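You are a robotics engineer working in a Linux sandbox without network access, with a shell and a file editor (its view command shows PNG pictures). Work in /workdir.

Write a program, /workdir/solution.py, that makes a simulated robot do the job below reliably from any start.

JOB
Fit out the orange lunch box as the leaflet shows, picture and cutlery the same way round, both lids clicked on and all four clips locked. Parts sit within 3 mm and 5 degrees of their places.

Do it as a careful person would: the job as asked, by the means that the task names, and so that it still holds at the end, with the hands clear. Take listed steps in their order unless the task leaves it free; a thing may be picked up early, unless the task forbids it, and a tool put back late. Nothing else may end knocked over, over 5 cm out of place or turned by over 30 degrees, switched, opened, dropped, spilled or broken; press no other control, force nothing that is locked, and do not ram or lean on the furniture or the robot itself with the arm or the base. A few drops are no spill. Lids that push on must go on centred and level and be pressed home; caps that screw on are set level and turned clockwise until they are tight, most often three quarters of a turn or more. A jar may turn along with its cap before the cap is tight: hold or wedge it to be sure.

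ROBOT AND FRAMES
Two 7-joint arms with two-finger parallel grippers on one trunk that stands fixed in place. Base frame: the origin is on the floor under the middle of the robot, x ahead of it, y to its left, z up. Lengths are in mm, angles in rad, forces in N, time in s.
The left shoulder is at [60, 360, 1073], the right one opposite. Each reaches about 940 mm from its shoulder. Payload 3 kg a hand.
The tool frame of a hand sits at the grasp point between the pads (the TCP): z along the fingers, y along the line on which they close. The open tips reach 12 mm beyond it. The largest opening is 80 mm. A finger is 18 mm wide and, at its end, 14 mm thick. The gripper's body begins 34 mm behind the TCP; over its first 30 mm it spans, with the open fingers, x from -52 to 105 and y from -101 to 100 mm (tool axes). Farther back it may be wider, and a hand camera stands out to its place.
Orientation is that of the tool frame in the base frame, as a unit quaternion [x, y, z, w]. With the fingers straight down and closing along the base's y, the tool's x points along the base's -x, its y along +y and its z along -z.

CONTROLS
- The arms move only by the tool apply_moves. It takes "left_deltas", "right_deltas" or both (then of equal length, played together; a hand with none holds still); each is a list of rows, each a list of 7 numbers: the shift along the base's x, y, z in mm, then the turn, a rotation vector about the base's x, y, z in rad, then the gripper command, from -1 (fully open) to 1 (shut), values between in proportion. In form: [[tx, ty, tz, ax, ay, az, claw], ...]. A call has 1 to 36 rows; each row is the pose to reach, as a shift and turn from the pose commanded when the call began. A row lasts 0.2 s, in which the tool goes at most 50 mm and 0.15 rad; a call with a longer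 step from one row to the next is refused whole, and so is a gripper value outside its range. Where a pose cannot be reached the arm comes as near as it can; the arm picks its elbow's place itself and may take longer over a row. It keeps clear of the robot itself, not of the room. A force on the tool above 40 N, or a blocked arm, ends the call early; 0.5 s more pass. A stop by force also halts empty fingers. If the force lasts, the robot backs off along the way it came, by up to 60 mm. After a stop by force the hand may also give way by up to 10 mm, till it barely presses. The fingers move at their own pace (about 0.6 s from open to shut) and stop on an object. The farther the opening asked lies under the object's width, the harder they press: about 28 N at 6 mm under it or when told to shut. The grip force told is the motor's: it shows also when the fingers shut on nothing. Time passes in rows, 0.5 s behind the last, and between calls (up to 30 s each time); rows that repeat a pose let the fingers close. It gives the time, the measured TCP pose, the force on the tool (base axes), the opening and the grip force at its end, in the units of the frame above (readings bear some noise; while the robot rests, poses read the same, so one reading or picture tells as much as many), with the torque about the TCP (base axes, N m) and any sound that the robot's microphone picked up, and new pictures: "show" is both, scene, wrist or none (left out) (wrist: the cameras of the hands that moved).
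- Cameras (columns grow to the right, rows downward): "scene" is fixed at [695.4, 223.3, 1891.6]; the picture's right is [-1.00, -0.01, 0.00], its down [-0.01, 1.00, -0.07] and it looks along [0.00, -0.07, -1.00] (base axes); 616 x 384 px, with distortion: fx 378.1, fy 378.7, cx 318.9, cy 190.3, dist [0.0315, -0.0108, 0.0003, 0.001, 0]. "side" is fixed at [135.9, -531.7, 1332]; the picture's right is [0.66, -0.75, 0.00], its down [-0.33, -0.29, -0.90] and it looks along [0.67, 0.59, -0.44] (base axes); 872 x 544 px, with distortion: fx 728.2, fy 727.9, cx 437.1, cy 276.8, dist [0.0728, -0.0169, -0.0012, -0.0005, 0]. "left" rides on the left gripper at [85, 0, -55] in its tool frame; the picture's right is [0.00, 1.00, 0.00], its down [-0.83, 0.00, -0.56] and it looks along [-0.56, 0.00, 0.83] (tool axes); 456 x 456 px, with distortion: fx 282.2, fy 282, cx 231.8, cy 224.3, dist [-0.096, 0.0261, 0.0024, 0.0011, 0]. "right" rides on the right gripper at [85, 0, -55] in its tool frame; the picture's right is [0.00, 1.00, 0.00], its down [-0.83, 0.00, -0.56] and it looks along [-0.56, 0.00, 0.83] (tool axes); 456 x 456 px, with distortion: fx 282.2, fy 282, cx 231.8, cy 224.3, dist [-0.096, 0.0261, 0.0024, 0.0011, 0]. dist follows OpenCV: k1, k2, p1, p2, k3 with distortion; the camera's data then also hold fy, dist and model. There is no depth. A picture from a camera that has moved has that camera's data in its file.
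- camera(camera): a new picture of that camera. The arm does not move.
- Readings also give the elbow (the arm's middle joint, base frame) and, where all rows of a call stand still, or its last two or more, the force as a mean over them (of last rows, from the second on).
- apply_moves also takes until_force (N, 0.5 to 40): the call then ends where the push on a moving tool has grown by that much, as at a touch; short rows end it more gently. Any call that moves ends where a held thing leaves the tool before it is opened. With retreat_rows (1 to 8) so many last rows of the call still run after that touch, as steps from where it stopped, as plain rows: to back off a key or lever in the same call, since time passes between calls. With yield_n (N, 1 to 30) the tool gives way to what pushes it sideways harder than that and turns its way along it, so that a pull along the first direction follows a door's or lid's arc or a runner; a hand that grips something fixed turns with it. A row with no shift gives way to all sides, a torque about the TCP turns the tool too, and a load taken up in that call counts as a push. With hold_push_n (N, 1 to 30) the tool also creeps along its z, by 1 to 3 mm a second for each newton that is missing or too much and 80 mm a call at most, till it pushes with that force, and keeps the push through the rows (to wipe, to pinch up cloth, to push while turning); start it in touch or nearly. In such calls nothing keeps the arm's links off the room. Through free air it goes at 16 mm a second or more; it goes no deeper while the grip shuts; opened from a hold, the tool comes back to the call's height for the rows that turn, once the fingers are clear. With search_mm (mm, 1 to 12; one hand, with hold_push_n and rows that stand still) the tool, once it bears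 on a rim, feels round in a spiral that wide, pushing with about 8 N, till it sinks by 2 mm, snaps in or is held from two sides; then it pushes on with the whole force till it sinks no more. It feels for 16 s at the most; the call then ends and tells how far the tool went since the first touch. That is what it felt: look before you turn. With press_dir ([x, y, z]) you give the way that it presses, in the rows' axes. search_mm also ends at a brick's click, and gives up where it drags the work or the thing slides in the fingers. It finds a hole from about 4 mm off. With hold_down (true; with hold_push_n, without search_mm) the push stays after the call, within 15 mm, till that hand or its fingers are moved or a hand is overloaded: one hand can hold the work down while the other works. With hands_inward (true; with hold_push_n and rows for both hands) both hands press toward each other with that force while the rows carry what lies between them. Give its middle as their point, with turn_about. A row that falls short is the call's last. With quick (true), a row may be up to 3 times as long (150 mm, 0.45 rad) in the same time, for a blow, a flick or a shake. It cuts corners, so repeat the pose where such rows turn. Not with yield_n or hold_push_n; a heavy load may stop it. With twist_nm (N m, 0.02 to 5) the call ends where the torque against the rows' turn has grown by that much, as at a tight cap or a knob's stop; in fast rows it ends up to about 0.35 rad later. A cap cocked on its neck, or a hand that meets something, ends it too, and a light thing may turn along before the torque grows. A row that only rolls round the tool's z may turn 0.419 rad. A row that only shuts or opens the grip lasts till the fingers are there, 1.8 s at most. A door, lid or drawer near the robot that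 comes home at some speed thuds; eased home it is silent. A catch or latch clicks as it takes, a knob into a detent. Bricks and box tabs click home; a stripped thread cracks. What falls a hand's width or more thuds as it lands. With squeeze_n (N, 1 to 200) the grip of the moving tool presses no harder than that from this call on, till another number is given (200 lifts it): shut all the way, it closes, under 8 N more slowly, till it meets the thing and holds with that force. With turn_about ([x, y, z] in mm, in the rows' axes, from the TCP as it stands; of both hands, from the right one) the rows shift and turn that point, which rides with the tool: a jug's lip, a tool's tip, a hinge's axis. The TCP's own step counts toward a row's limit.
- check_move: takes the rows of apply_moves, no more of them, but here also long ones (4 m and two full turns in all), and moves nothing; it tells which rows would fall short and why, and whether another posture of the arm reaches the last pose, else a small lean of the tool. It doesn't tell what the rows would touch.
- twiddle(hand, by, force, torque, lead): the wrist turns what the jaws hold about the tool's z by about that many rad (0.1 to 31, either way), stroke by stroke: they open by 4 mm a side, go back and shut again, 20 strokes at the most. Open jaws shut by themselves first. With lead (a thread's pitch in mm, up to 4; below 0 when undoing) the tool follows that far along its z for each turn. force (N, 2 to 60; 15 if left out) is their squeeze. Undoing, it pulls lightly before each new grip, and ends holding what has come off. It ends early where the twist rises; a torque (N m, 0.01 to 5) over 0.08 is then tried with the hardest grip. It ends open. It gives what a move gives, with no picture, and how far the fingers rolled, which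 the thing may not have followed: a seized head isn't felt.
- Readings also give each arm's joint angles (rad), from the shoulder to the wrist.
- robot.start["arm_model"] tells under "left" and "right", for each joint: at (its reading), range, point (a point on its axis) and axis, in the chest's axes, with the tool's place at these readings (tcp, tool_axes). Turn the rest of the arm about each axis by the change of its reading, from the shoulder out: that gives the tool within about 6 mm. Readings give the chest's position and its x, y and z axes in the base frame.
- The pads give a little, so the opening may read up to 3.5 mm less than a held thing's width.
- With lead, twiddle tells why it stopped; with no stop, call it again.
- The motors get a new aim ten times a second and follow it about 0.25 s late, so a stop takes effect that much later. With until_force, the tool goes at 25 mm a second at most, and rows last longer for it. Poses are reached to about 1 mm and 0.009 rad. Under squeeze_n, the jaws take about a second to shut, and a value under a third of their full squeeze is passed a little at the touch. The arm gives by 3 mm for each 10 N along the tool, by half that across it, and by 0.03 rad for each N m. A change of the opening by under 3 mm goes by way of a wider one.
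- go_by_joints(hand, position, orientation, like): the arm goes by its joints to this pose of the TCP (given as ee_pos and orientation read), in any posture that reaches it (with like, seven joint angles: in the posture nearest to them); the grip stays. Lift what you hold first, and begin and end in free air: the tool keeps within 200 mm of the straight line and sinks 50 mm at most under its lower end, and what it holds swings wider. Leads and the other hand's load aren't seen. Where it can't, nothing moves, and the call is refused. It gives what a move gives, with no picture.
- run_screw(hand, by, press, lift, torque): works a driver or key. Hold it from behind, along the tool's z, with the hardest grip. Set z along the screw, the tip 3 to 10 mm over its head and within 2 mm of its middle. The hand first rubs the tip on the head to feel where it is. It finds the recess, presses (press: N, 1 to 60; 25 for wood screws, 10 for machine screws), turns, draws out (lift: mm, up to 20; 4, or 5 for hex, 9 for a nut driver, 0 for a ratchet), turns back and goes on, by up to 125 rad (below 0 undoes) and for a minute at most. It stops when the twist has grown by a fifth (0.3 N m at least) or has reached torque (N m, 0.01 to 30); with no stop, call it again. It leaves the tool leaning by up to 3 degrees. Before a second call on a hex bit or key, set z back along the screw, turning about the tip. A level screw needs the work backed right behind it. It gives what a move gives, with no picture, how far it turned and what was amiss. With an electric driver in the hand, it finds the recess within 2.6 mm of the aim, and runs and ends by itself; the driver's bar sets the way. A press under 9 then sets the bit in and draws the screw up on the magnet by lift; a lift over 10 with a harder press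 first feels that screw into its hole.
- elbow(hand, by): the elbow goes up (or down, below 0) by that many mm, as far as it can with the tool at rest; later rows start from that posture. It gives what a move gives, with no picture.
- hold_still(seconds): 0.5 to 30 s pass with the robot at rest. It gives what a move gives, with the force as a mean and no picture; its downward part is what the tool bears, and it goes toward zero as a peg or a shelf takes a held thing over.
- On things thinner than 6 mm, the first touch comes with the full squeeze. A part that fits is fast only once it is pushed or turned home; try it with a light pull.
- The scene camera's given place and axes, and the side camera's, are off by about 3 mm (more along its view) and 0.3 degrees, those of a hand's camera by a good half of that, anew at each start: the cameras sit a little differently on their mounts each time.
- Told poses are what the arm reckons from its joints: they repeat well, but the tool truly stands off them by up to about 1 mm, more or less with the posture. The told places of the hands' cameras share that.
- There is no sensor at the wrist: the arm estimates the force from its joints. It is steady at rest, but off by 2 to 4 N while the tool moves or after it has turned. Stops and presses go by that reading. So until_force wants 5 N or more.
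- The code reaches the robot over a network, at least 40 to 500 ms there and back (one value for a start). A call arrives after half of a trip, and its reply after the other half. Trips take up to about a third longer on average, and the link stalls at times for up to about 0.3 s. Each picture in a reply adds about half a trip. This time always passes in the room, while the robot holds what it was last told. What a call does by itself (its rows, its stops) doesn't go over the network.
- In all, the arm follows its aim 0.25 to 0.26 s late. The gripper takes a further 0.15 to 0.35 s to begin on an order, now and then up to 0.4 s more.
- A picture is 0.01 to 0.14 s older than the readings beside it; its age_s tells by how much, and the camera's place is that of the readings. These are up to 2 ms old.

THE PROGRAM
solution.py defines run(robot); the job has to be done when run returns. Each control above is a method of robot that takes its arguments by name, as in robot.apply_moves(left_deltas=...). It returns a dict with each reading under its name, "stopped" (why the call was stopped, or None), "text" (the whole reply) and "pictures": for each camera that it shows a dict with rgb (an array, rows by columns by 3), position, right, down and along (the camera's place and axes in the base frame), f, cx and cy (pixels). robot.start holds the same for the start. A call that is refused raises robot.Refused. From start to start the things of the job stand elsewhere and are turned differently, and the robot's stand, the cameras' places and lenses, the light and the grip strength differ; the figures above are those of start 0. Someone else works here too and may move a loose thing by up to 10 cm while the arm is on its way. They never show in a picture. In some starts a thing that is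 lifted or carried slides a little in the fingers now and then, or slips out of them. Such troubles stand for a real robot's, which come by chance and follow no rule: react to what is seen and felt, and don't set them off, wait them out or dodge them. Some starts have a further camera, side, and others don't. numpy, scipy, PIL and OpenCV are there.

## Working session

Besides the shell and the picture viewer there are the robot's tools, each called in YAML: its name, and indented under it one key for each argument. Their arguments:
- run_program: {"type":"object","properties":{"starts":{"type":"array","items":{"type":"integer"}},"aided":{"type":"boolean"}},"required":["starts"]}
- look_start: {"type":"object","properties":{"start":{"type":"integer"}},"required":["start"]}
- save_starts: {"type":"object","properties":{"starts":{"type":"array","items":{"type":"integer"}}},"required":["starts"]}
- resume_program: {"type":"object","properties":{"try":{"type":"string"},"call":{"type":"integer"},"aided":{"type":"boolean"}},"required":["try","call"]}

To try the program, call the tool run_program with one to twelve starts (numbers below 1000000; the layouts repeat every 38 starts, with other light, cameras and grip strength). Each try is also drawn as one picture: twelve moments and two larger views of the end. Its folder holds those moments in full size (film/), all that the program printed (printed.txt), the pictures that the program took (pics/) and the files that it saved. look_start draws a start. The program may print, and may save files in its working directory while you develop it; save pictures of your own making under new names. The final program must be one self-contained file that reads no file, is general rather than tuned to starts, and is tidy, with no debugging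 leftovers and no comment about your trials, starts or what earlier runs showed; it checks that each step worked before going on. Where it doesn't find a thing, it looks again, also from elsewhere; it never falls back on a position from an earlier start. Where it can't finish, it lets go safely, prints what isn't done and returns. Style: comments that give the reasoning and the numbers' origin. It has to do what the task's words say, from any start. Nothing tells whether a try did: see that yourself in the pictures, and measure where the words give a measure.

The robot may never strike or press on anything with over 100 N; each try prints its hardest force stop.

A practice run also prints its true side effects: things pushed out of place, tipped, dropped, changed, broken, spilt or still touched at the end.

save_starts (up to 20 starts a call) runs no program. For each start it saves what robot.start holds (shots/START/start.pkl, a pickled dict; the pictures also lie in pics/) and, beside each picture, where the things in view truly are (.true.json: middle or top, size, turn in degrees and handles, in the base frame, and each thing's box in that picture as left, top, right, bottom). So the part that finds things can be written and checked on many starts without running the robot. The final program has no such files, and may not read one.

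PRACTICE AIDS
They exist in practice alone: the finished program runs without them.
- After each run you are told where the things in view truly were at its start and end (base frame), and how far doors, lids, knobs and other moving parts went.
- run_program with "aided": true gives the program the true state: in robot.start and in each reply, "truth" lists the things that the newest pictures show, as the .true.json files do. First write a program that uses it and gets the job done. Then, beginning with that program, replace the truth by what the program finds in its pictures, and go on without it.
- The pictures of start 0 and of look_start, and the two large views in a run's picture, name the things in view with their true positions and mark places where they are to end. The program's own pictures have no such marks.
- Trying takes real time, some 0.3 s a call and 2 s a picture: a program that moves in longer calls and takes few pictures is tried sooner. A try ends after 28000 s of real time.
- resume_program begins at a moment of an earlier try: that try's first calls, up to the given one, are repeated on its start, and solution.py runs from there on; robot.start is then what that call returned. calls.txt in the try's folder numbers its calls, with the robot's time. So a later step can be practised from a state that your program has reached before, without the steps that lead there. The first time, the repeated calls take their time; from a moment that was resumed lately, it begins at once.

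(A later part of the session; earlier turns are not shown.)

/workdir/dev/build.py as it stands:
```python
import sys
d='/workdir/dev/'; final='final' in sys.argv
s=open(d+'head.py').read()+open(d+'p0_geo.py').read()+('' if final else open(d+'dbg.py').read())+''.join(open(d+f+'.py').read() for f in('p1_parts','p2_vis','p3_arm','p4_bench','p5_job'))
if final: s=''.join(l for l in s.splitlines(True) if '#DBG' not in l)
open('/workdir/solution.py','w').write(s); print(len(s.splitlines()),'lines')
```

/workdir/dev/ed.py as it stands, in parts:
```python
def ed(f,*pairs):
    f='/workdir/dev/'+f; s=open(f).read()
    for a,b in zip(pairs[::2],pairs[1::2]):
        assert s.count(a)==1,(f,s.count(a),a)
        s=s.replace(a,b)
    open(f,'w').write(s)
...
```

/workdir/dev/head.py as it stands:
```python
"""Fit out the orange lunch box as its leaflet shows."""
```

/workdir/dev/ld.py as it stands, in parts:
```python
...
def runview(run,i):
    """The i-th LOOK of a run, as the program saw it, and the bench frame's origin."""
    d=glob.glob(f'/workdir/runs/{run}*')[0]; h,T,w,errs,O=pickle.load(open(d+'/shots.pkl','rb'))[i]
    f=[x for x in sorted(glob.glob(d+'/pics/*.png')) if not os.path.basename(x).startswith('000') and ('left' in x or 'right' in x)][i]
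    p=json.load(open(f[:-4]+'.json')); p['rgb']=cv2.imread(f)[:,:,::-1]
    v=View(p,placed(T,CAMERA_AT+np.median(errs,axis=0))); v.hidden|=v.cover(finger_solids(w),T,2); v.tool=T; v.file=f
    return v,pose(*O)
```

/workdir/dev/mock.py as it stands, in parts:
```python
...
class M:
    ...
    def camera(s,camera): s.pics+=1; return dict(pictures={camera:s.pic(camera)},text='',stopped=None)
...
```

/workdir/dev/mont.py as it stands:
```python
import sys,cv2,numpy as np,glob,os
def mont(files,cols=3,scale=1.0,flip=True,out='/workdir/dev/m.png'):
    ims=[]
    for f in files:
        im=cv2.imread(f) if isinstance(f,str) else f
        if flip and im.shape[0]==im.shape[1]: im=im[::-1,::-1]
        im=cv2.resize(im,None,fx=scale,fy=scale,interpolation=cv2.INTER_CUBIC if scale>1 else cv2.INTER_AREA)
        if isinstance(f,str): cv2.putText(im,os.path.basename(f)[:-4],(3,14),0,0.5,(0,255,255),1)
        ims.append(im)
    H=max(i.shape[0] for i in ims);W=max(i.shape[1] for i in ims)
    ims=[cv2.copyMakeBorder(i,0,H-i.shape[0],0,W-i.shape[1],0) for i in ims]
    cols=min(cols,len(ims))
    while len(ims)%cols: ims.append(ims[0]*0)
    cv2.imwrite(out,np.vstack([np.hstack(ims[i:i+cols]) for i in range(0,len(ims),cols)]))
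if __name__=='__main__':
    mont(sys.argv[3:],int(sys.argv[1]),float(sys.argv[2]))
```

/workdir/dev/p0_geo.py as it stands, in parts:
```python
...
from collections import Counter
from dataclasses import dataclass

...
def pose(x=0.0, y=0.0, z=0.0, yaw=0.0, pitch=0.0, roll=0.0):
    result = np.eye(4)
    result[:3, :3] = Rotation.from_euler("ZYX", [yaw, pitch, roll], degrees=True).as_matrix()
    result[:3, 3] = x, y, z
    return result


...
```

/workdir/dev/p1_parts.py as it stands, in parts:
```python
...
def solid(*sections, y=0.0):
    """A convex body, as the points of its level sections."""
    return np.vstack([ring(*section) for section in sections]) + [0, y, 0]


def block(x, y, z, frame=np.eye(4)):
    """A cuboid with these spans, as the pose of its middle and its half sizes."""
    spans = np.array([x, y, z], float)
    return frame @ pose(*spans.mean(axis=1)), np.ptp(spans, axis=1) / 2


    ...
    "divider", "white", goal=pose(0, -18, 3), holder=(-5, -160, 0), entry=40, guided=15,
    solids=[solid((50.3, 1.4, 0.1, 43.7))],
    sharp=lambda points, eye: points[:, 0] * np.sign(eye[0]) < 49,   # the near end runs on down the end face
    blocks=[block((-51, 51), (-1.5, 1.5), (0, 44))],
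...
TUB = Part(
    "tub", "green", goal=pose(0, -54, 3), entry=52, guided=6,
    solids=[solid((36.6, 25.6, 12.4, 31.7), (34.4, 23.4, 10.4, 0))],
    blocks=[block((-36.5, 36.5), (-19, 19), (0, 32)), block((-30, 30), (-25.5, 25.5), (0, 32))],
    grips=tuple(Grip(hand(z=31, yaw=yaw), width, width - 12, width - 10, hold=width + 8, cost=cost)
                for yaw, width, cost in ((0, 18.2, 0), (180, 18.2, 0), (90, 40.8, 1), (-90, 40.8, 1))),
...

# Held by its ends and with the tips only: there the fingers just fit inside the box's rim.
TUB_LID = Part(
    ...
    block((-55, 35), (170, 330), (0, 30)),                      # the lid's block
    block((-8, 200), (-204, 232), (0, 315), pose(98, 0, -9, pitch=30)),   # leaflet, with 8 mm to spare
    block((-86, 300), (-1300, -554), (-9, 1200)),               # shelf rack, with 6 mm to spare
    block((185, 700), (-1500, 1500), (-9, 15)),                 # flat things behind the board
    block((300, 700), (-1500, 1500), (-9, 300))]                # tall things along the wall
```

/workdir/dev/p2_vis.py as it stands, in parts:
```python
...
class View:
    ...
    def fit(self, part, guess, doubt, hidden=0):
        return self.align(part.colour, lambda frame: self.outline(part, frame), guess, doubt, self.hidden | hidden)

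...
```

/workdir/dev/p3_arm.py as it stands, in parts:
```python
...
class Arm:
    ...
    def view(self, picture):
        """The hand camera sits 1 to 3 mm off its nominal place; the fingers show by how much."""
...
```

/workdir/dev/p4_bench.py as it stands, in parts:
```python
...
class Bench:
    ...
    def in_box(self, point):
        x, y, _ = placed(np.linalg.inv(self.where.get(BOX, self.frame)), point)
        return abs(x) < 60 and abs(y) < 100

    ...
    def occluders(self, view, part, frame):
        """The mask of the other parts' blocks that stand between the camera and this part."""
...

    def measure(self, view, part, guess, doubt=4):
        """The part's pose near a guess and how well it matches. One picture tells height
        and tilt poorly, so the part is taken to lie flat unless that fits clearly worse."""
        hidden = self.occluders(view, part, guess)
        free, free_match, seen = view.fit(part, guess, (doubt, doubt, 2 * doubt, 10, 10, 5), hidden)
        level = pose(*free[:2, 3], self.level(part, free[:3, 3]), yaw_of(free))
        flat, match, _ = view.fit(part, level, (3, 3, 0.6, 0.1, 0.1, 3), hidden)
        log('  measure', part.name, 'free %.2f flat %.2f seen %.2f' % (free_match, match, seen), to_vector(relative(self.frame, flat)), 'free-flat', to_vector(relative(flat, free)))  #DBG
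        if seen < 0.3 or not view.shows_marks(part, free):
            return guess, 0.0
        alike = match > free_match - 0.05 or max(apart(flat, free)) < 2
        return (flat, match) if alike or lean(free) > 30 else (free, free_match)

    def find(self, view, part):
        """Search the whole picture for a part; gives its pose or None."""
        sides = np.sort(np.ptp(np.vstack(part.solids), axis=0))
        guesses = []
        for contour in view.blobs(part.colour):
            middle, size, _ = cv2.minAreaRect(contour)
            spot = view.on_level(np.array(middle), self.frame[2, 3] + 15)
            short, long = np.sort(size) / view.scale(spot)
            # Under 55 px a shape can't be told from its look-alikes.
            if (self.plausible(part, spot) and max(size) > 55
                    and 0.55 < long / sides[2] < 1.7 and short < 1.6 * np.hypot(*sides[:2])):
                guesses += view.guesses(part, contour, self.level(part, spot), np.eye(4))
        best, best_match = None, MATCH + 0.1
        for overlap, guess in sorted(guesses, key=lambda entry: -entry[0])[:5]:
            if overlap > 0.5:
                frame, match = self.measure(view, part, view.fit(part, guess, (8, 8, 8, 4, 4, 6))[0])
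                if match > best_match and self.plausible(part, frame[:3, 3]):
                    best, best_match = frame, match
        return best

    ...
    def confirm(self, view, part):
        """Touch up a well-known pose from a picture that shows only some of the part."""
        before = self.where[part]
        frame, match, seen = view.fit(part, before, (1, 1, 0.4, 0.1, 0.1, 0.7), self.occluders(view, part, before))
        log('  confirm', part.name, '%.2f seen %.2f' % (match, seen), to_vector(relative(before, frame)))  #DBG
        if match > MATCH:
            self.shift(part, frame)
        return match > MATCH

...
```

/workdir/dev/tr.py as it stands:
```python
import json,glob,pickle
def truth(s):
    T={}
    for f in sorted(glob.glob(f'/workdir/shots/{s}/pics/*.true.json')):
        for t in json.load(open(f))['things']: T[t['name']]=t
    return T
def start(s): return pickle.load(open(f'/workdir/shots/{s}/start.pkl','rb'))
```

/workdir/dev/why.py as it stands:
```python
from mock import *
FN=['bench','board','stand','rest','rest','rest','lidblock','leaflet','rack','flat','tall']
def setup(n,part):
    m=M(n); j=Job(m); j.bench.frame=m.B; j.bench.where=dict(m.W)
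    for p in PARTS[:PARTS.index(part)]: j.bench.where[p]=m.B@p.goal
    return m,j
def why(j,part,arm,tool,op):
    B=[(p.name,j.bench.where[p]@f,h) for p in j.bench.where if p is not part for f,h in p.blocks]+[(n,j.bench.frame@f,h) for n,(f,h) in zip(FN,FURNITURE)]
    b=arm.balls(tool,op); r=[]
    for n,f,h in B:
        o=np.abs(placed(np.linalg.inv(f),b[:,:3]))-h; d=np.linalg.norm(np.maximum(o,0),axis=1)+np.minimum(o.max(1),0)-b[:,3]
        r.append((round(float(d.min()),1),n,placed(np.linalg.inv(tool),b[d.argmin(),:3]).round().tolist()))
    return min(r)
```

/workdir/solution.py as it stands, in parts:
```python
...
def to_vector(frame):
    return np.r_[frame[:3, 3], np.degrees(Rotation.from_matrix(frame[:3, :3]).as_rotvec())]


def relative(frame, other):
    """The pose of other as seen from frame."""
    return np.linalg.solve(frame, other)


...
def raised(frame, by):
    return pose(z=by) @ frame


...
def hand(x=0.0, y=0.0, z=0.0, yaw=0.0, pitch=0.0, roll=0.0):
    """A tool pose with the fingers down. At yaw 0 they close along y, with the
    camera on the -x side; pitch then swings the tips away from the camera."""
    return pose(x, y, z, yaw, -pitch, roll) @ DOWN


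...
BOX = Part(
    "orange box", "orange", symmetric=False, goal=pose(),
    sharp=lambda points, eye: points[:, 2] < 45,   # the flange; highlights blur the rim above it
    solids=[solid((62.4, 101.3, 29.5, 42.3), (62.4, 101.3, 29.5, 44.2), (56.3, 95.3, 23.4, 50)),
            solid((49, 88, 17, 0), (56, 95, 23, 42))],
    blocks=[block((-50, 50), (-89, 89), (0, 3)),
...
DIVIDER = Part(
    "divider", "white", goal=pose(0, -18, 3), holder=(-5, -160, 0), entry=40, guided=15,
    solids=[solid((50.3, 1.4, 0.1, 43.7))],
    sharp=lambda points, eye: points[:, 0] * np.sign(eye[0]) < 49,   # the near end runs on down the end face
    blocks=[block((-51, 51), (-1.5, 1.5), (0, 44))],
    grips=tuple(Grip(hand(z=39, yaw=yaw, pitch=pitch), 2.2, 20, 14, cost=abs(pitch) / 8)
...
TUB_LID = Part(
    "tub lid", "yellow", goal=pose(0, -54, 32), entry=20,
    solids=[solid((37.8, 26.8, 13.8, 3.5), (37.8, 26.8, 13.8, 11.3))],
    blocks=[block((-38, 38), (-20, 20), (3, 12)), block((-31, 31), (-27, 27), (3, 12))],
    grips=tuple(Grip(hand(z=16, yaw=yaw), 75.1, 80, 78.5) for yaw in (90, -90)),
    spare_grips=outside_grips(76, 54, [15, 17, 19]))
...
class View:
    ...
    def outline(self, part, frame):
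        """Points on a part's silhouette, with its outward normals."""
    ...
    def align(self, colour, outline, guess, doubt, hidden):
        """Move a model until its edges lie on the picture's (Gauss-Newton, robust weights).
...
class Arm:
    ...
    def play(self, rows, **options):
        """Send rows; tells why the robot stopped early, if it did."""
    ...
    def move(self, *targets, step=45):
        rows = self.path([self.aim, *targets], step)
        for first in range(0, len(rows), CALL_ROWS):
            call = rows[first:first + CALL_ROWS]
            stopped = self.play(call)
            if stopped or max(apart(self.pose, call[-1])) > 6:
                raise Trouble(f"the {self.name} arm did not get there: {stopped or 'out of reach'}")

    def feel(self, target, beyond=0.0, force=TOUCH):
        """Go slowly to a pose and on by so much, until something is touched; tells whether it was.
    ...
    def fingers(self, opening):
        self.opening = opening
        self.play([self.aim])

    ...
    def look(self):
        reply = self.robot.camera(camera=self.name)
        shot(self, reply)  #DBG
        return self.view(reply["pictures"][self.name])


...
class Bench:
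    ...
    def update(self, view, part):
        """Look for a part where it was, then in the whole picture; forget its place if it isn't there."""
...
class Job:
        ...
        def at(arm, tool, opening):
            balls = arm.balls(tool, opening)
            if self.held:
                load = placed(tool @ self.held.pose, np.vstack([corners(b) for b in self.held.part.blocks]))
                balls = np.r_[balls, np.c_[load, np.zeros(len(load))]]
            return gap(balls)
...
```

View /workdir/dev/m.png

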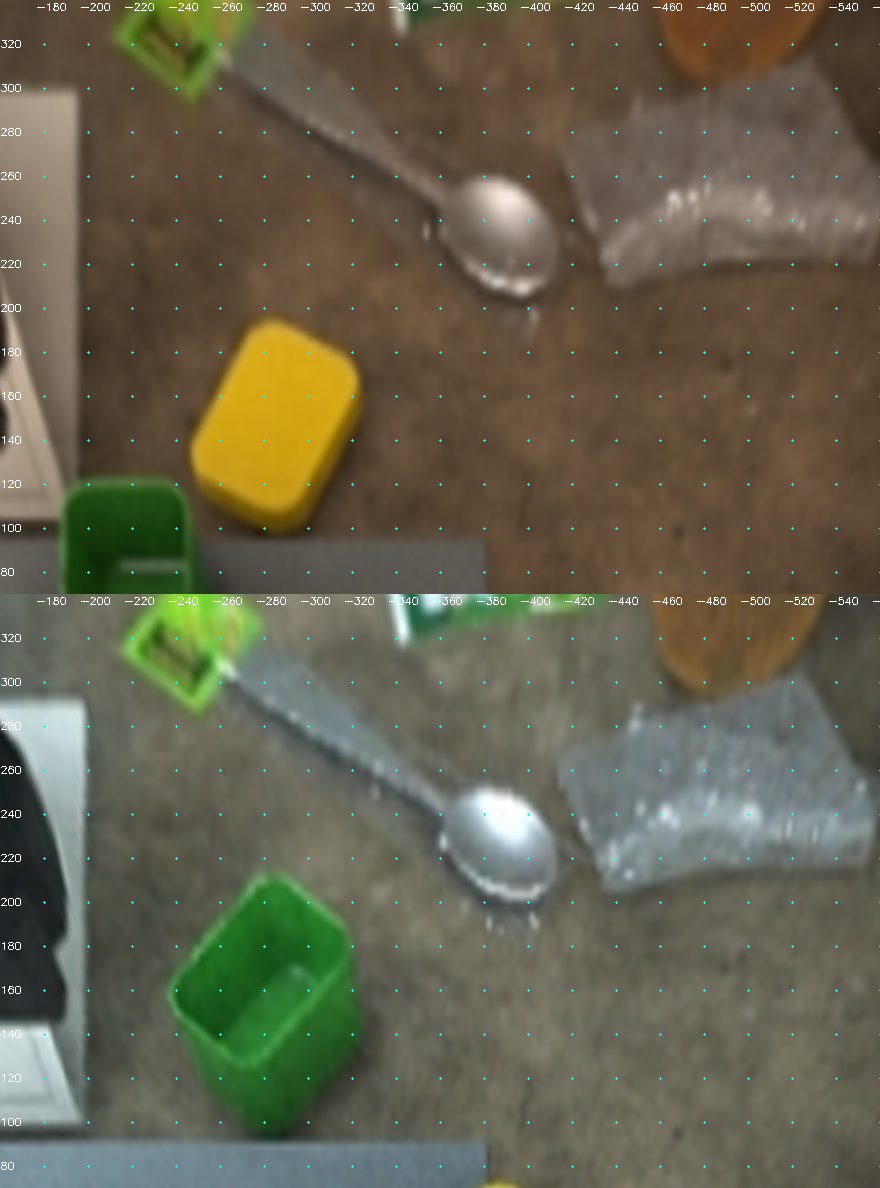

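```bash
cd /workdir/dev; cat > t.py <<'EOF'
from ed import *
ed('p1_parts.py','''    block((185, 700), (-1500, 1500), (-9, 15)),                 # flat things behind the board
''','''    block((185, 700), (-1500, -345), (-9, 15)),                 # flat things behind the board
    block((235, 700), (-345, 1500), (-9, 15)),
''','(-204, 232), (0, 315), pose(98, 0, -9, pitch=30)),   # leaflet, with 8 mm','(-202, 230), (0, 315), pose(98, 0, -9, pitch=30)),   # leaflet, with 6 mm','block((-8, 200)','block((-6, 200)',
'solid((50.3, 1.4, 0.1, 43.7))','solid((48.7, 1.4, 0.1, 43.7))','np.sign(eye[0]) < 49,','np.sign(eye[0]) < 47.4,',
'''# Held by its ends and''','''# In the box its walls mirror the orange, and only the rim stays green.
TUB_RIM = replace(TUB, sharp=lambda points, eye: points[:, 2] > 28)

# Held by its ends and''')
ed('p0_geo.py','import dataclass','import dataclass, replace')
ed('p4_bench.py','''    def measure(self''','''    def fit(self, view, part, guess, doubt):
        model = TUB_RIM if part is TUB and self.in_box(guess[:3, 3]) else part
        return view.fit(model, guess, doubt, self.occluders(view, part, guess))

    def measure(self''','''        hidden = self.occluders(view, part, guess)
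        free, free_match, seen = view.fit(part, guess, (doubt, doubt, 2 * doubt, 10, 10, 5), hidden)''','''        free, free_match, seen = self.fit(view, part, guess, (doubt, doubt, 2 * doubt, 10, 10, 5))''',
'view.fit(part, level, (3, 3, 0.6, 0.1, 0.1, 3), hidden)','self.fit(view, part, level, (3, 3, 0.6, 0.1, 0.1, 3))',
'view.fit(part, guess, (8, 8, 8, 4, 4, 6))','self.fit(view, part, guess, (8, 8, 8, 4, 4, 6))',
'view.fit(part, before, (1, 1, 0.4, 0.1, 0.1, 0.7), self.occluders(view, part, before))','self.fit(view, part, before, (1, 1, 0.4, 0.1, 0.1, 0.7))')
ed('why.py',"'flat',","'flat','flat2',")
EOF
python3 t.py; python3 build.py; python3 mock.py 0 3 10 35 2>&1 | grep -v "fitted out" | uniq | cut -c1-200
```

```text
1205 lines
0 divider 0.1 tub 0.1 tub lid 0.1 fork 0.3 spoon 0.4 box lid 0.3 calls 141 pics 27 5 s
tub lid: the tub is not where it was
Not done: tub lid, fork, spoon, box lid, near clip, far clip, right clip, left clip
3 divider 0.5 tub 0.0 tub lid 134.1 fork 326.7 spoon 326.3 box lid 251.1 calls 106 pics 20 5 s
10 divider 0.4 tub 0.0 tub lid 0.1 fork 0.6 spoon 0.3 box lid 0.2 calls 115 pics 23 4 s
tub: the tub doesn't sit in the hand as it should
35 divider 0.3 tub 0.0 tub lid 0.1 fork 0.3 spoon 0.4 box lid 0.3 calls 143 pics 28 6 s
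```

run_program:
  starts: [23]
  aided: true

```text
start 23: the program ran to its end; ended at 251 s after 142 calls; force stops 0; side effects: none; picture: runs/017_start23/film.png
truly, at the start (base frame, mm): lunch box divider middle [680.0, 75.0, 791.0], turned -90.0 degrees; pickle tub middle [721.0, 0.0, 785.0], turned -90.0 degrees; small spoon middle [647.0, -50.0, 784.0], turned -90.0 degrees; small fork middle [605.0, -50.0, 783.0], turned -90.0 degrees; pickle tub lid middle [717.0, -169.0, 771.0], turned -166.0 degrees; balloon lunch box lid middle [675.0, 485.0, 799.0], turned -90.0 degrees; purple lunch box left end clip middle [695.0, -380.0, 932.0], turned to -0.0 degrees (shut 0.0, open 110.0); purple lunch box near side clip middle [635.0, -484.0, 932.0], turned to -0.0 degrees (shut 0.0, open 110.0); purple lunch box lid middle [700.0, -480.0, 941.0], turned -87.0 degrees; purple lunch box middle [700.0, -480.0, 915.0], turned -87.0 degrees; orange lunch box middle [685.0, 235.0, 794.0], turned -90.0 degrees; orange lunch box right end clip middle [675.0, 371.0, 805.0], turned to 110.0 degrees (shut 0.0, open 110.0); lunch box work board middle [665.0, 235.0, 779.0], turned -90.0 degrees; purple lunch box far side clip middle [764.0, -477.0, 932.0], turned to -0.0 degrees (shut 0.0, open 110.0); orange lunch box near side clip middle [600.0, 485.0, 805.0], turned to 110.0 degrees (shut 0.0, open 110.0)
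truly, at the end (base frame, mm): lunch box divider middle [685.0, 203.0, 794.0], turned -89.0 degrees; pickle tub middle [685.0, 170.0, 788.0], turned -89.0 degrees; small spoon middle [647.0, -50.0, 784.0], turned -90.0 degrees; small fork middle [605.0, -50.0, 783.0], turned -90.0 degrees; pickle tub lid middle [610.0, 70.0, 775.0], turned 120.0 degrees; balloon lunch box lid middle [675.0, 485.0, 799.0], turned -90.0 degrees; purple lunch box near side clip middle [635.0, -484.0, 932.0], turned to -0.0 degrees (shut 0.0, open 110.0); orange lunch box near side clip middle [600.0, 485.0, 805.0], turned to 109.9 degrees (shut 0.0, open 110.0); purple lunch box lid middle [700.0, -480.0, 941.0], turned -87.0 degrees; purple lunch box left end clip middle [695.0, -380.0, 932.0], turned to -0.0 degrees (shut 0.0, open 110.0); purple lunch box middle [700.0, -480.0, 915.0], turned -87.0 degrees; orange lunch box right end clip middle [675.0, 371.0, 805.0], turned to 109.9 degrees (shut 0.0, open 110.0); orange lunch box left end clip middle [675.0, 598.0, 805.0], turned to 109.9 degrees (shut 0.0, open 110.0); purple lunch box far side clip middle [764.0, -477.0, 932.0], turned to -0.0 degrees (shut 0.0, open 110.0); lunch box work board middle [665.0, 235.0, 779.0], turned -90.0 degrees; orange lunch box far side clip middle [750.0, 485.0, 805.0], turned to 109.9 degrees (shut 0.0, open 110.0)
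truly, parts that move: purple lunch box left end clip turns from 0 (shut) to 110 (open) degrees: -0 at the start, -0 to -0 on the way, -0 at the end; purple lunch box near side clip turns from 0 (shut) to 110 (open) degrees: -0 at the start, -0 to -0 on the way, -0 at the end; orange lunch box right end clip turns from 0 (shut) to 110 (open) degrees: 110 at the start, 109.9 to 110 on the way, 109.9 at the end; purple lunch box far side clip turns from 0 (shut) to 110 (open) degrees: -0 at the start, -0 to -0 on the way, -0 at the end; orange lunch box near side clip turns from 0 (shut) to 110 (open) degrees: 110 at the start, 109.9 to 110 on the way, 109.9 at the end; orange lunch box far side clip turns from 0 (shut) to 110 (open) degrees: 110 at the start, 109.9 to 110 on the way, 109.9 at the end; pink lunch box right end clip turns from 0 (shut) to 110 (open) degrees: -0 at the start, -0 to -0 on the way, -0 at the end; orange lunch box left end clip turns from 0 (shut) to 110 (open) degrees: 110 at the start, 109.9 to 110 on the way, 109.9 at the end
tub lid: the tub is not where it was
tub lid: the tub is not where it was
tub lid: the tub is not where it was
tub lid: the tub is not where it was
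tub lid: the tub is not where it was
tub lid: the tub is not where it was
Not done: tub lid, fork, spoon, box lid, near clip, far clip, right clip, left clip
```

```bash
cd /workdir/runs/017_start23; awk '/STEP tub lid/{n++} n==1' log.txt | sed 's/| spoon.*| tlid/| tlid/' | cut -c1-190 | head -40;  awk '/STEP tub$/{n++} n==1' log.txt | sed 's/| spoon.*| tlid/| tlid/' | cut -c1-190 | head -28; cd ../../dev; cat > t.py <<'EOF'
from ld import *
mont([runview('017',i)[0].file for i in (7,8,9,10)],4,.8)
EOF
python3 t.py
```

```text
STEP tub lid
PLAN tub lid right [ 0.  0. 15.  0. -0.  0.] 53 [ -75. -165.    0.    0.    0.   30.]
    62.7 l [-305.1  214.5  233.9] e24 yaw -0.2 [-0.3 -0.3] err [-0.3  0.1 -0.1] F -0.8 1.7 2.3 w 79.7 0.0
    68.2 r [ -59.5 -200.2  156.5] e-46 yaw 55.5 [ 4.7 -0.3] err [ 0.5 -0.2 -0.5] F -2.6 -2.3 3.4 w 68.0 0.0
    71.8 r [  31.4 -418.8   88.9] e-75 yaw 104.5 [ 9.3 -0.2] err [-0.5  0.  -0.5] F -3.5 -1.8 3.4 w 68.0 0.0
  LOOK 8 | div 686 217 794 y0 t0 | tub 685 181 788 y0 t0 | tlid 717 -169 771 y-76 t9 | lid 675 485 799 y0 t0
  measure tub lid free 0.86 flat 0.51 seen 1.00 [  31.7 -404.5   -8.5    0.     0.   106.2] free-flat [ 0.9 -0.9  4.6 -2.3 -9.6 -1.6]
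    73.7 r [  31.7 -410.8   34.4] e-78 yaw 104.5 [9.9 0.4] err [-0.8 -0.7 -0.1] F -5.1 -2.0 4.3 w 68.0 0.1
    76.8 r [  31.8 -406.4   10.9] e-78 yaw 104.5 [9.9 0.4] err [-0.6 -0.4  0. ] F 0.6 -0.1 -0.1 w 68.0 0.1
    78.5 r [  31.8 -406.4   10.8] e-78 yaw 104.5 [9.9 0.4] err [-0.5 -0.3 -0.1] F 0.9 -0.4 -0.2 w 53.2 33.4
    79.7 r [  31.3 -405.8   30.6] e-78 yaw 104.5 [9.9 0.4] err [-1.   0.3 -0.3] F 0.8 -0.6 -0.9 w 53.2 33.0
    80.9 r [  32.2 -415.5   85.5] e-76 yaw 104.5 [9.9 0.4] err [-0.3  0.1 -0.3] F 0.0 0.6 -2.1 w 53.2 33.2
    83.7 r [ -74.9 -165.3   85.3] e-30 yaw 30.5 [-0.2 -0.1] err [ 0.3 -0.1  0.3] F 3.4 0.3 -2.4 w 53.2 32.7
  LOOK 9 | div 686 217 794 y0 t0 | tub 685 181 788 y0 t0 | tlid 610 71 846 y210 t1 | lid 675 485 799 y0 t0 | box 685 235 794 y0 t0
  in hand tub lid 0.95 seen 0.75 [ 0.3 -0.  -1.5 -1.3  0.1  0.7] off nominal [ 0.1 -0.  -1.5 -1.3  0.1  0.7]
    85.1 r [ -75.4 -164.9   25.9] e-30 yaw 30.5 [-0.8 -0.5] err [-0.5  0.1  0.4] F 3.2 0.9 -3.0 w 53.2 32.9
    87.4 r [ -74.9 -164.4   14.4] e-30 yaw 30.5 [-0.8 -0.5] err [-0.   0.6  4.9] F 0.1 0.1 0.3 w 53.2 33.2 stopped in row 8 (right hand): the force on the tool changed by as much as was aske
    88.6 r [ -74.9 -164.7   14.3] e-29 yaw 30.7 [-1.1 -0.8] err [ 0.  -0.3 -0.1] F 0.1 -1.1 1.5 w 62.2 0.1
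    90.0 r [ -75.8 -164.2   59.2] e-29 yaw 30.7 [-1.1 -0.8] err [-0.5 -0.4 -0.2] F 0.1 0.3 0.5 w 62.2 0.1
PLAN tub lid left [  0.   0.  16.  -0.  -0. -90.] 75.1 None
    93.5 r [-305.5 -686.   233.3] e-33 yaw -0.0 [ 0.1 -0. ] err [-0.5 -0.4 -0.7] F 1.6 0.4 -1.4 w 62.2 0.0
    96.3 l [ -74.4 -165.3   96.2] e23 yaw -60.3 [0.2 0.7] err [ 0.2 -0.5 -0.7] F 1.3 2.2 6.0 w 79.7 0.1
  LOOK 10 | div 686 217 794 y0 t0 | tub 685 181 788 y0 t0 | tlid 610 70 775 y210 t0 | lid 675 485 799 y0 t0 | box 685 235 794 y0 t0
  measure tub lid free 1.00 flat 0.99 seen 1.00 [ -74.6 -164.2   -0.1    0.     0.    30.3] free-flat [ 0.   0.1  0.1  0.2 -0.1  0. ]
    97.6 l [ -74.  -164.7   40.6] e26 yaw -59.6 [ 0.1 -0.2] err [ 0.6 -0.4  0.6] F 1.2 1.8 3.5 w 79.7 0.0
    100.4 l [ -74.5 -163.6   15.9] e26 yaw -59.6 [ 0.  -0.2] err [ 0.1  0.7 -0.1] F -0.2 -0.4 1.7 w 79.7 0.0
    102.1 l [ -74.4 -163.6   15.8] e26 yaw -59.6 [ 0.  -0.2] err [ 0.2  0.6 -0.2] F 0.2 -0.6 1.1 w 75.2 33.5
    103.3 l [ -74.6 -164.    35.9] e25 yaw -59.6 [ 0.  -0.2] err [-0.   0.2 -0.1] F 0.6 -0.1 -0.9 w 75.2 32.9
    104.5 l [ -74.7 -163.7   90.6] e24 yaw -59.6 [ 0.  -0.2] err [-0.1  0.4 -0.3] F -0.1 0.1 -3.6 w 75.2 32.9
    106.2 l [ -0.7 -53.6 117.6] e32 yaw -89.8 [-0.3 -0. ] err [-0.1 -0.5 -0.2] F -0.5 0.6 0.7 w 75.2 32.7
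  LOOK 11 | div 686 217 794 y0 t0 | tub 685 181 788 y0 t0 | tlid 685 181 879 y180 t3 | lid 675 485 799 y0 t0 | box 685 235 794 y0 t0
  in hand tub lid 0.97 seen 0.79 [ 0.5 -0.1 -1.2 -2.2  0.1  0.5] off nominal [ 0.  -0.1 -1.3 -2.2  0.1  0.5]
  confirm orange box 0.80 seen 0.54 [ 0.9  0.1  0.1  0.1  0.  -0. ]
  confirm tub 1.00 seen 1.00 [ 0.3 -1.2 -0.4 -0.   0.   0. ]
    107.7 l [ -0.4 -52.1  66.4] e35 yaw -89.8 [0.1 2. ] err [-0.4  0.3  0.2] F 0.7 2.1 0.3 w 75.2 32.8
    110.6 l [  0.4 -52.6  48.4] e35 yaw -89.8 [0.2 1.9] err [ 0.4 -0.2  6.2] F -3.0 -2.0 0.2 w 75.2 32.9 stopped in row 12 (left hand): the force on the tool changed by as much as was asked;
PUT tub lid short 2.2 [ 0.4 -0.2] []
    112.2 l [  0.4 -52.3 116.5] e33 yaw -89.8 [-0.2  2.4] err [0.  0.3 0.3] F -0.8 -2.3 -0.4 w 75.2 33.2
    113.0 l [  0.5 -52.6 116.6] e33 yaw -89.4 [0.2 2. ] err [ 0.5 -0.2  0.4] F -0.7 0.1 -0.7 w 75.2 32.7
  LOOK 12 | div 685 203 794 y1 t0 | tub 685 170 788 y1 t0 | tlid 685 182 878 y181 t1 | lid 675 485 799 y0 t0 | box 685 221 794 y1 t0
STEP tub
PLAN tub left [  0.   0.  31.   0.  -0. 180.] 18.2 None
    33.1 l [  36.4 -233.7  112.2] e14 yaw -0.0 [ 0.1 -0.1] err [0.3 2.  0.7] F -2.8 -1.0 -0.4 w 7.1 0.0
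  LOOK 5 | div 686 217 794 y0 t0 | tub 721 0 785 y0 t0 | tlid 717 -169 771 y-76 t9 | lid 675 485 799 y0 t0 | box 685 235 794 y0 t0
  measure tub free 0.98 flat 0.98 seen 1.00 [  36.  -234.8   -0.3    0.    -0.   180. ] free-flat [ 0.  -0.2 -0.  -0.3 -0.1  0. ]
    35.1 l [  36.1 -235.5   55.6] e14 yaw -0.0 [ 0.2 -0.1] err [ 0.1 -0.7  0.8] F -2.7 -0.1 -0.9 w 7.1 0.0
    37.9 l [  36.2 -235.3   30.9] e15 yaw -0.0 [ 0.2 -0.1] err [ 0.2 -0.5  0.1] F 0.4 -1.5 0.6 w 7.1 0.2
    43.5 l [  36.3 -235.3   30.9] e15 yaw -0.0 [ 0.2 -0.1] err [ 0.3 -0.4  0.1] F 0.4 -2.4 0.2 w 18.3 0.2
    44.7 l [  35.7 -235.    50.4] e15 yaw -0.0 [ 0.2 -0.1] err [-0.3 -0.1 -0.4] F 1.2 0.8 0.7 w 18.3 0.0
    45.9 l [  35.5 -235.3  106.1] e14 yaw -0.0 [ 0.2 -0. ] err [-0.4 -0.3  0.4] F 2.3 -0.9 -1.0 w 18.3 0.2
    48.0 l [  0.4 -53.4 103.9] e12 yaw 0.0 [ 0.  -0.1] err [ 0.1 -0.   0.1] F 2.4 -1.3 -0.9 w 18.3 0.2
  LOOK 6 | div 686 217 794 y0 t0 | tub 685 182 858 y0 t1 | tlid 717 -169 771 y-76 t9 | lid 675 485 799 y0 t0 | box 685 235 794 y0 t0
  in hand tub 0.83 seen 0.76 [-0.7  0.   0.5 -0.2  0.7  0. ] off nominal [-0.4  0.   0.7 -0.2  0.7  0. ]
  confirm orange box 0.99 seen 0.73 [-0.2 -0.1 -0.1  0.   0.   0. ]
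    49.1 l [ -0.6 -53.6  86.5] e13 yaw 0.0 [-0.2 -0.3] err [-0.  -0.1  0.4] F 0.4 -1.6 -1.2 w 18.3 0.1
    54.8 l [ -0.6 -53.7  34.3] e14 yaw 0.0 [-0.2 -0.3] err [-0.  -0.2  4.2] F -0.1 2.2 1.2 w 18.3 0.0 stopped in row 26 (left hand): the force on the tool changed by as much as was asked; th
PUT tub short 0.2 [-0.  -0.2] []
    56.0 l [ -0.7 -53.8  34.3] e14 yaw -0.0 [ 0.1 -0.7] err [-0.1 -0.1  0. ] F 1.0 0.8 0.9 w 8.8 0.0
    57.5 l [ -0.9 -53.7  78.7] e13 yaw -0.0 [ 0.1 -0.7] err [-0.  -0.2 -0.6] F -0.7 2.1 -0.4 w 8.8 0.1
    59.2 l [ -0.4   0.7 159.8] e9 yaw 0.5 [-0.3 -0. ] err [-0.1  0.2  0.3] F -0.2 1.8 1.0 w 79.7 0.0
  LOOK 7 | div 686 217 794 y0 t0 | tub 685 181 788 y0 t0 | tlid 717 -169 771 y-76 t9 | lid 675 485 799 y0 t0 | box 685 235 794 y0 t0
  measure orange box free 0.97 flat 0.97 seen 1.00 [-0.1  0.7 -0.6  0.   0.   0.1] free-flat [-0.1 -0.  -0.   0.2  0.1  0. ]
  measure tub free 1.00 flat 1.00 seen 1.00 [ -0.6 -53.5   3.    0.    0.  179.9] free-flat [-0.1  0.1 -0.1  0.1  0.   0. ]
INSPECT tub 0.9 mm 0.2 deg [ -0.7  -0.3   0.6  -0.    0.  179.8]
  measure divider free 0.98 flat 0.98 seen 1.00 [  0.1 -17.5   3.1  -0.    0.   -0.2] free-flat [-2.  -0.6  3.  -1.2 -0.8  0.1]
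INSPECT divider 0.8 mm 0.4 deg [ 0.2 -0.3  0.8 -0.  -0.  -0.4]
STEP tub lid
PLAN tub lid right [ 0.  0. 15.  0. -0.  0.] 53 [ -75. -165.    0.    0.    0.   30.]
```

View /workdir/dev/m.png

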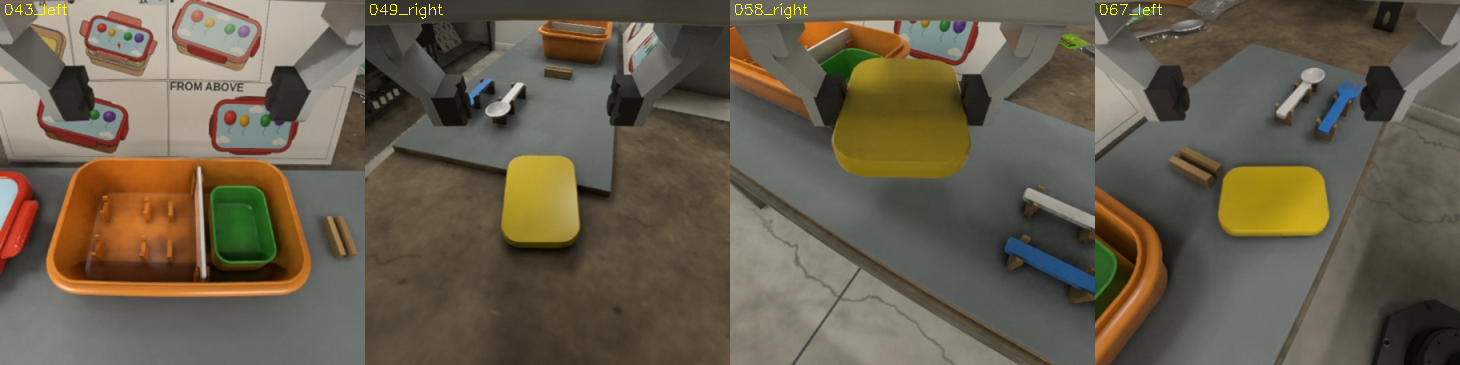

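```bash
cd /workdir/runs/017_start23; grep -A3 "LOOK 12" log.txt | sed 's/| spoon.*| tlid/| tlid/' | cut -c1-190; cd ../../dev; cat > t.py <<'EOF'
from ld import *
mont([runview('017',i)[0].file for i in (11,12)],2,1.5)
EOF
python3 t.py; sed -n '50,70p' ../runs/017_start23/calls.txt | tr '\n' ';'
```

```text
  LOOK 12 | div 685 203 794 y1 t0 | tub 685 170 788 y1 t0 | tlid 685 182 878 y181 t1 | lid 675 485 799 y0 t0 | box 685 221 794 y1 t0
  in hand tub lid 0.97 seen 0.78 [-0.3 -0.2 -0.5 -0.2 -0.4 -0.3] off nominal [-0.3 -0.3 -1.9 -2.4 -0.2  0.2]
  confirm orange box 0.81 seen 0.54 [-1.  -0.1  0.3 -0.  -0.   0.6]
  confirm tub 0.30 seen 1.00 [-0.3  2.   0.3  0.  -0.  -0. ]
50 90.0 s apply_moves;51 93.5 s apply_moves;52 96.3 s apply_moves;53 96.4 s camera;54 97.6 s apply_moves;55 100.4 s apply_moves;56 102.1 s apply_moves;57 103.3 s apply_moves;58 104.5 s apply_moves;59 106.2 s apply_moves;60 106.3 s camera;61 107.7 s apply_moves;62 110.6 s apply_moves;63 112.2 s apply_moves;64 113.0 s apply_moves;65 113.1 s camera;66 115.2 s apply_moves;67 121.4 s apply_moves;68 122.7 s apply_moves;69 124.1 s apply_moves;70 125.6 s apply_moves;
```

View /workdir/dev/m.png

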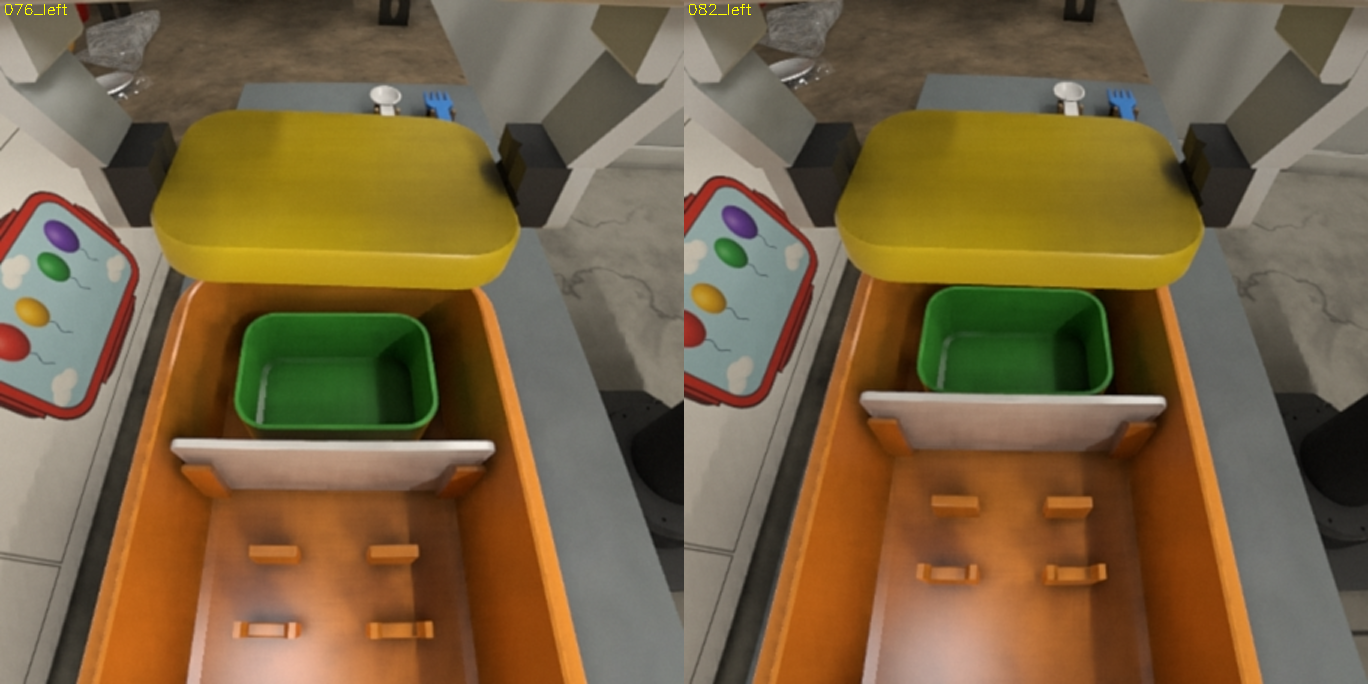

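```bash
cd /workdir/dev; python3 build.py; cat >> ../solution.py <<'EOF'

def run(robot):
    j=Job(robot); a=j.arms[0]; B=pose(685,235,769); ORIGIN[:]=B[:3,3]
    a.move(B@hand(0,-54,90,yaw=-90))
    for w in (80,77,75,73,70):
        a.fingers(w); a.move(B@hand(0,-54,65,yaw=-90))
        a.play([B@hand(0,-54,z,yaw=-90) for z in np.linspace(64,34,36)],until_force=6)
        print(w,a.width,a.pose[:3,3]-ORIGIN,a.reply['left_ft_force'],a.reply['stopped'][:20] if a.reply['stopped'] else None)
        a.fingers(55); a.move(B@hand(0,-54,70,yaw=-90))
    a.look()
EOF
```

```text
1205 lines
```

run_program:
  starts: [23]
  aided: true

```text
start 23: the program ran to its end; ended at 51 s after 27 calls; force stops 0; side effects: none; picture: runs/018_start23/film.png
truly, at the start (base frame, mm): lunch box divider middle [680.0, 75.0, 791.0], turned -90.0 degrees; pickle tub middle [721.0, 0.0, 785.0], turned -90.0 degrees; small spoon middle [647.0, -50.0, 784.0], turned -90.0 degrees; small fork middle [605.0, -50.0, 783.0], turned -90.0 degrees; pickle tub lid middle [717.0, -169.0, 771.0], turned -166.0 degrees; balloon lunch box lid middle [675.0, 485.0, 799.0], turned -90.0 degrees; purple lunch box left end clip middle [695.0, -380.0, 932.0], turned to -0.0 degrees (shut 0.0, open 110.0); purple lunch box near side clip middle [635.0, -484.0, 932.0], turned to -0.0 degrees (shut 0.0, open 110.0); purple lunch box lid middle [700.0, -480.0, 941.0], turned -87.0 degrees; purple lunch box middle [700.0, -480.0, 915.0], turned -87.0 degrees; orange lunch box middle [685.0, 235.0, 794.0], turned -90.0 degrees; orange lunch box right end clip middle [675.0, 371.0, 805.0], turned to 110.0 degrees (shut 0.0, open 110.0); lunch box work board middle [665.0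, 235.0, 779.0], turned -90.0 degrees; purple lunch box far side clip middle [764.0, -477.0, 932.0], turned to -0.0 degrees (shut 0.0, open 110.0); orange lunch box near side clip middle [600.0, 485.0, 805.0], turned to 110.0 degrees (shut 0.0, open 110.0)
truly, at the end (base frame, mm): lunch box divider middle [680.0, 75.0, 791.0], turned -90.0 degrees; pickle tub middle [721.0, 0.0, 785.0], turned -90.0 degrees; small spoon middle [647.0, -50.0, 784.0], turned -90.0 degrees; small fork middle [605.0, -50.0, 783.0], turned -90.0 degrees; pickle tub lid middle [717.0, -169.0, 771.0], turned -166.0 degrees; balloon lunch box lid middle [675.0, 485.0, 799.0], turned -90.0 degrees; orange lunch box middle [685.0, 235.0, 794.0], turned -90.0 degrees; lunch box work board middle [665.0, 235.0, 779.0], turned -90.0 degrees; orange lunch box right end clip middle [675.0, 371.0, 805.0], turned to 110.0 degrees (shut 0.0, open 110.0); lunch box leaflet middle [879.0, 249.0, 893.0], turned -90.0 degrees; purple lunch box left end clip middle [695.0, -380.0, 932.0], turned to -0.0 degrees (shut 0.0, open 110.0); orange lunch box far side clip middle [750.0, 485.0, 805.0], turned to 110.0 degrees (shut 0.0, open 110.0); orange lunch box near side clip middle [600.0, 485.0, 805.0], turned to 110.0 degrees (shut 0.0, open 110.0); pink lunch box right end clip middle [1017.0, 216.0, 870.0], turned to -0.0 degrees (shut 0.0, open 110.0); purple lunch box near side clip middle [635.0, -484.0, 932.0], turned to -0.0 degrees (shut 0.0, open 110.0); purple lunch box lid middle [700.0, -480.0, 941.0], turned -87.0 degrees
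truly, parts that move: purple lunch box left end clip turns from 0 (shut) to 110 (open) degrees: -0 at the start, -0 to -0 on the way, -0 at the end; purple lunch box near side clip turns from 0 (shut) to 110 (open) degrees: -0 at the start, -0 to -0 on the way, -0 at the end; orange lunch box right end clip turns from 0 (shut) to 110 (open) degrees: 110 at the start, 110 to 110 on the way, 110 at the end; purple lunch box far side clip turns from 0 (shut) to 110 (open) degrees: -0 at the start, -0 to -0 on the way, -0 at the end; orange lunch box near side clip turns from 0 (shut) to 110 (open) degrees: 110 at the start, 110 to 110 on the way, 110 at the end; orange lunch box far side clip turns from 0 (shut) to 110 (open) degrees: 110 at the start, 110 to 110 on the way, 110 at the end; pink lunch box right end clip turns from 0 (shut) to 110 (open) degrees: -0 at the start, -0 to -0 on the way, -0 at the end
80 79.9 [ -0.1 -53.9  61.9] [-0.4, -1.4, 1.3] stopped in row 7 (le
77 76.4 [  0.9 -54.2  53.5] [1.5, 2.0, 0.7] stopped in row 17 (l
75 75.0 [  0.7 -53.9  48.1] [0.1, 0.5, 0.0] stopped in row 23 (l
73 72.0 [  0.7 -54.6  40.5] [0.9, -0.4, 1.2] stopped in row 34 (l
70 69.6 [  0.6 -54.   38.5] [1.9, -1.1, 2.0] stopped in row 35 (l
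```

```bash
cd /workdir/dev; python3 build.py; cat > exp0.py <<'EOF'

def resumed(robot,n,camerr_run):
    import pickle,glob
    st=pickle.load(open(f'/workdir/shots/{n}/start.pkl','rb'))
    robot.start['arm_model']=st['arm_model']
    j=Job(robot)
    for a in j.arms:
        a.reply=st; a.view(st['pictures'][a.name]); a.reply=robot.start; a.opening=a.width
    return j
def true(robot,cam='left'):
    T=robot.camera(camera=cam)['truth']; T=T['things'] if isinstance(T,dict) else T
    return {t['name']:(*t['centre'],t['yaw'],t.get('tilt')) for t in T if t['name'] in('pickle tub','pickle tub lid','orange lunch box')}
EOF
cat exp0.py >> ../solution.py; cat >> ../solution.py <<'EOF'

def run(robot):
    j=resumed(robot,23,'017'); a=j.arms[0]; B=pose(685,235,769); ORIGIN[:]=B[:3,3]; b=j.bench; b.frame=B
    b.where={BOX:B,DIVIDER:B@DIVIDER.goal,TUB:B@TUB.goal,TUB_LID:B@pose(-74.6,-164,0,30.3)}
    for z,sq in ((16,200),(16,8),(19,200),(19,8),(20.5,200),(20.5,8),(20.5,3),(22,8)):
        a.opening=80; a.move(b.where[TUB_LID]@hand(z=96,yaw=-90)); b.update(a.look(),TUB_LID)
        t=b.where[TUB_LID]@hand(z=z,yaw=-90); a.move(raised(t,15)); a.move(t,step=5)
        a.opening=0; a.play([a.aim],squeeze_n=sq); w=a.width; h=relative(a.pose,b.where[TUB_LID]); h[1,3]=0
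        a.move(raised(t,20),step=7); a.move(raised(t,70),step=25)
        out=[]
        for k in range(2):
            v=a.look(); f,m,s=v.align('yellow',lambda at:v.outline(TUB_LID,at@h),a.pose,(2,1,2,3,3,1),v.hidden); out+=[round(m,2),to_vector(relative(a.pose,f))]
            if not k: robot.hold_still(seconds=8)
        print(z,sq,'z0 %.1f'%h[2,3],w,a.width,a.reply['left_gripper_force'],*out,'true dz %.1f'%(a.pose[2,3]+6-true(robot)['pickle tub lid'][2]))
        a.move(raised(t,8)); a.feel(t,beyond=4); a.fingers(80)
EOF
```

```text
1205 lines
```

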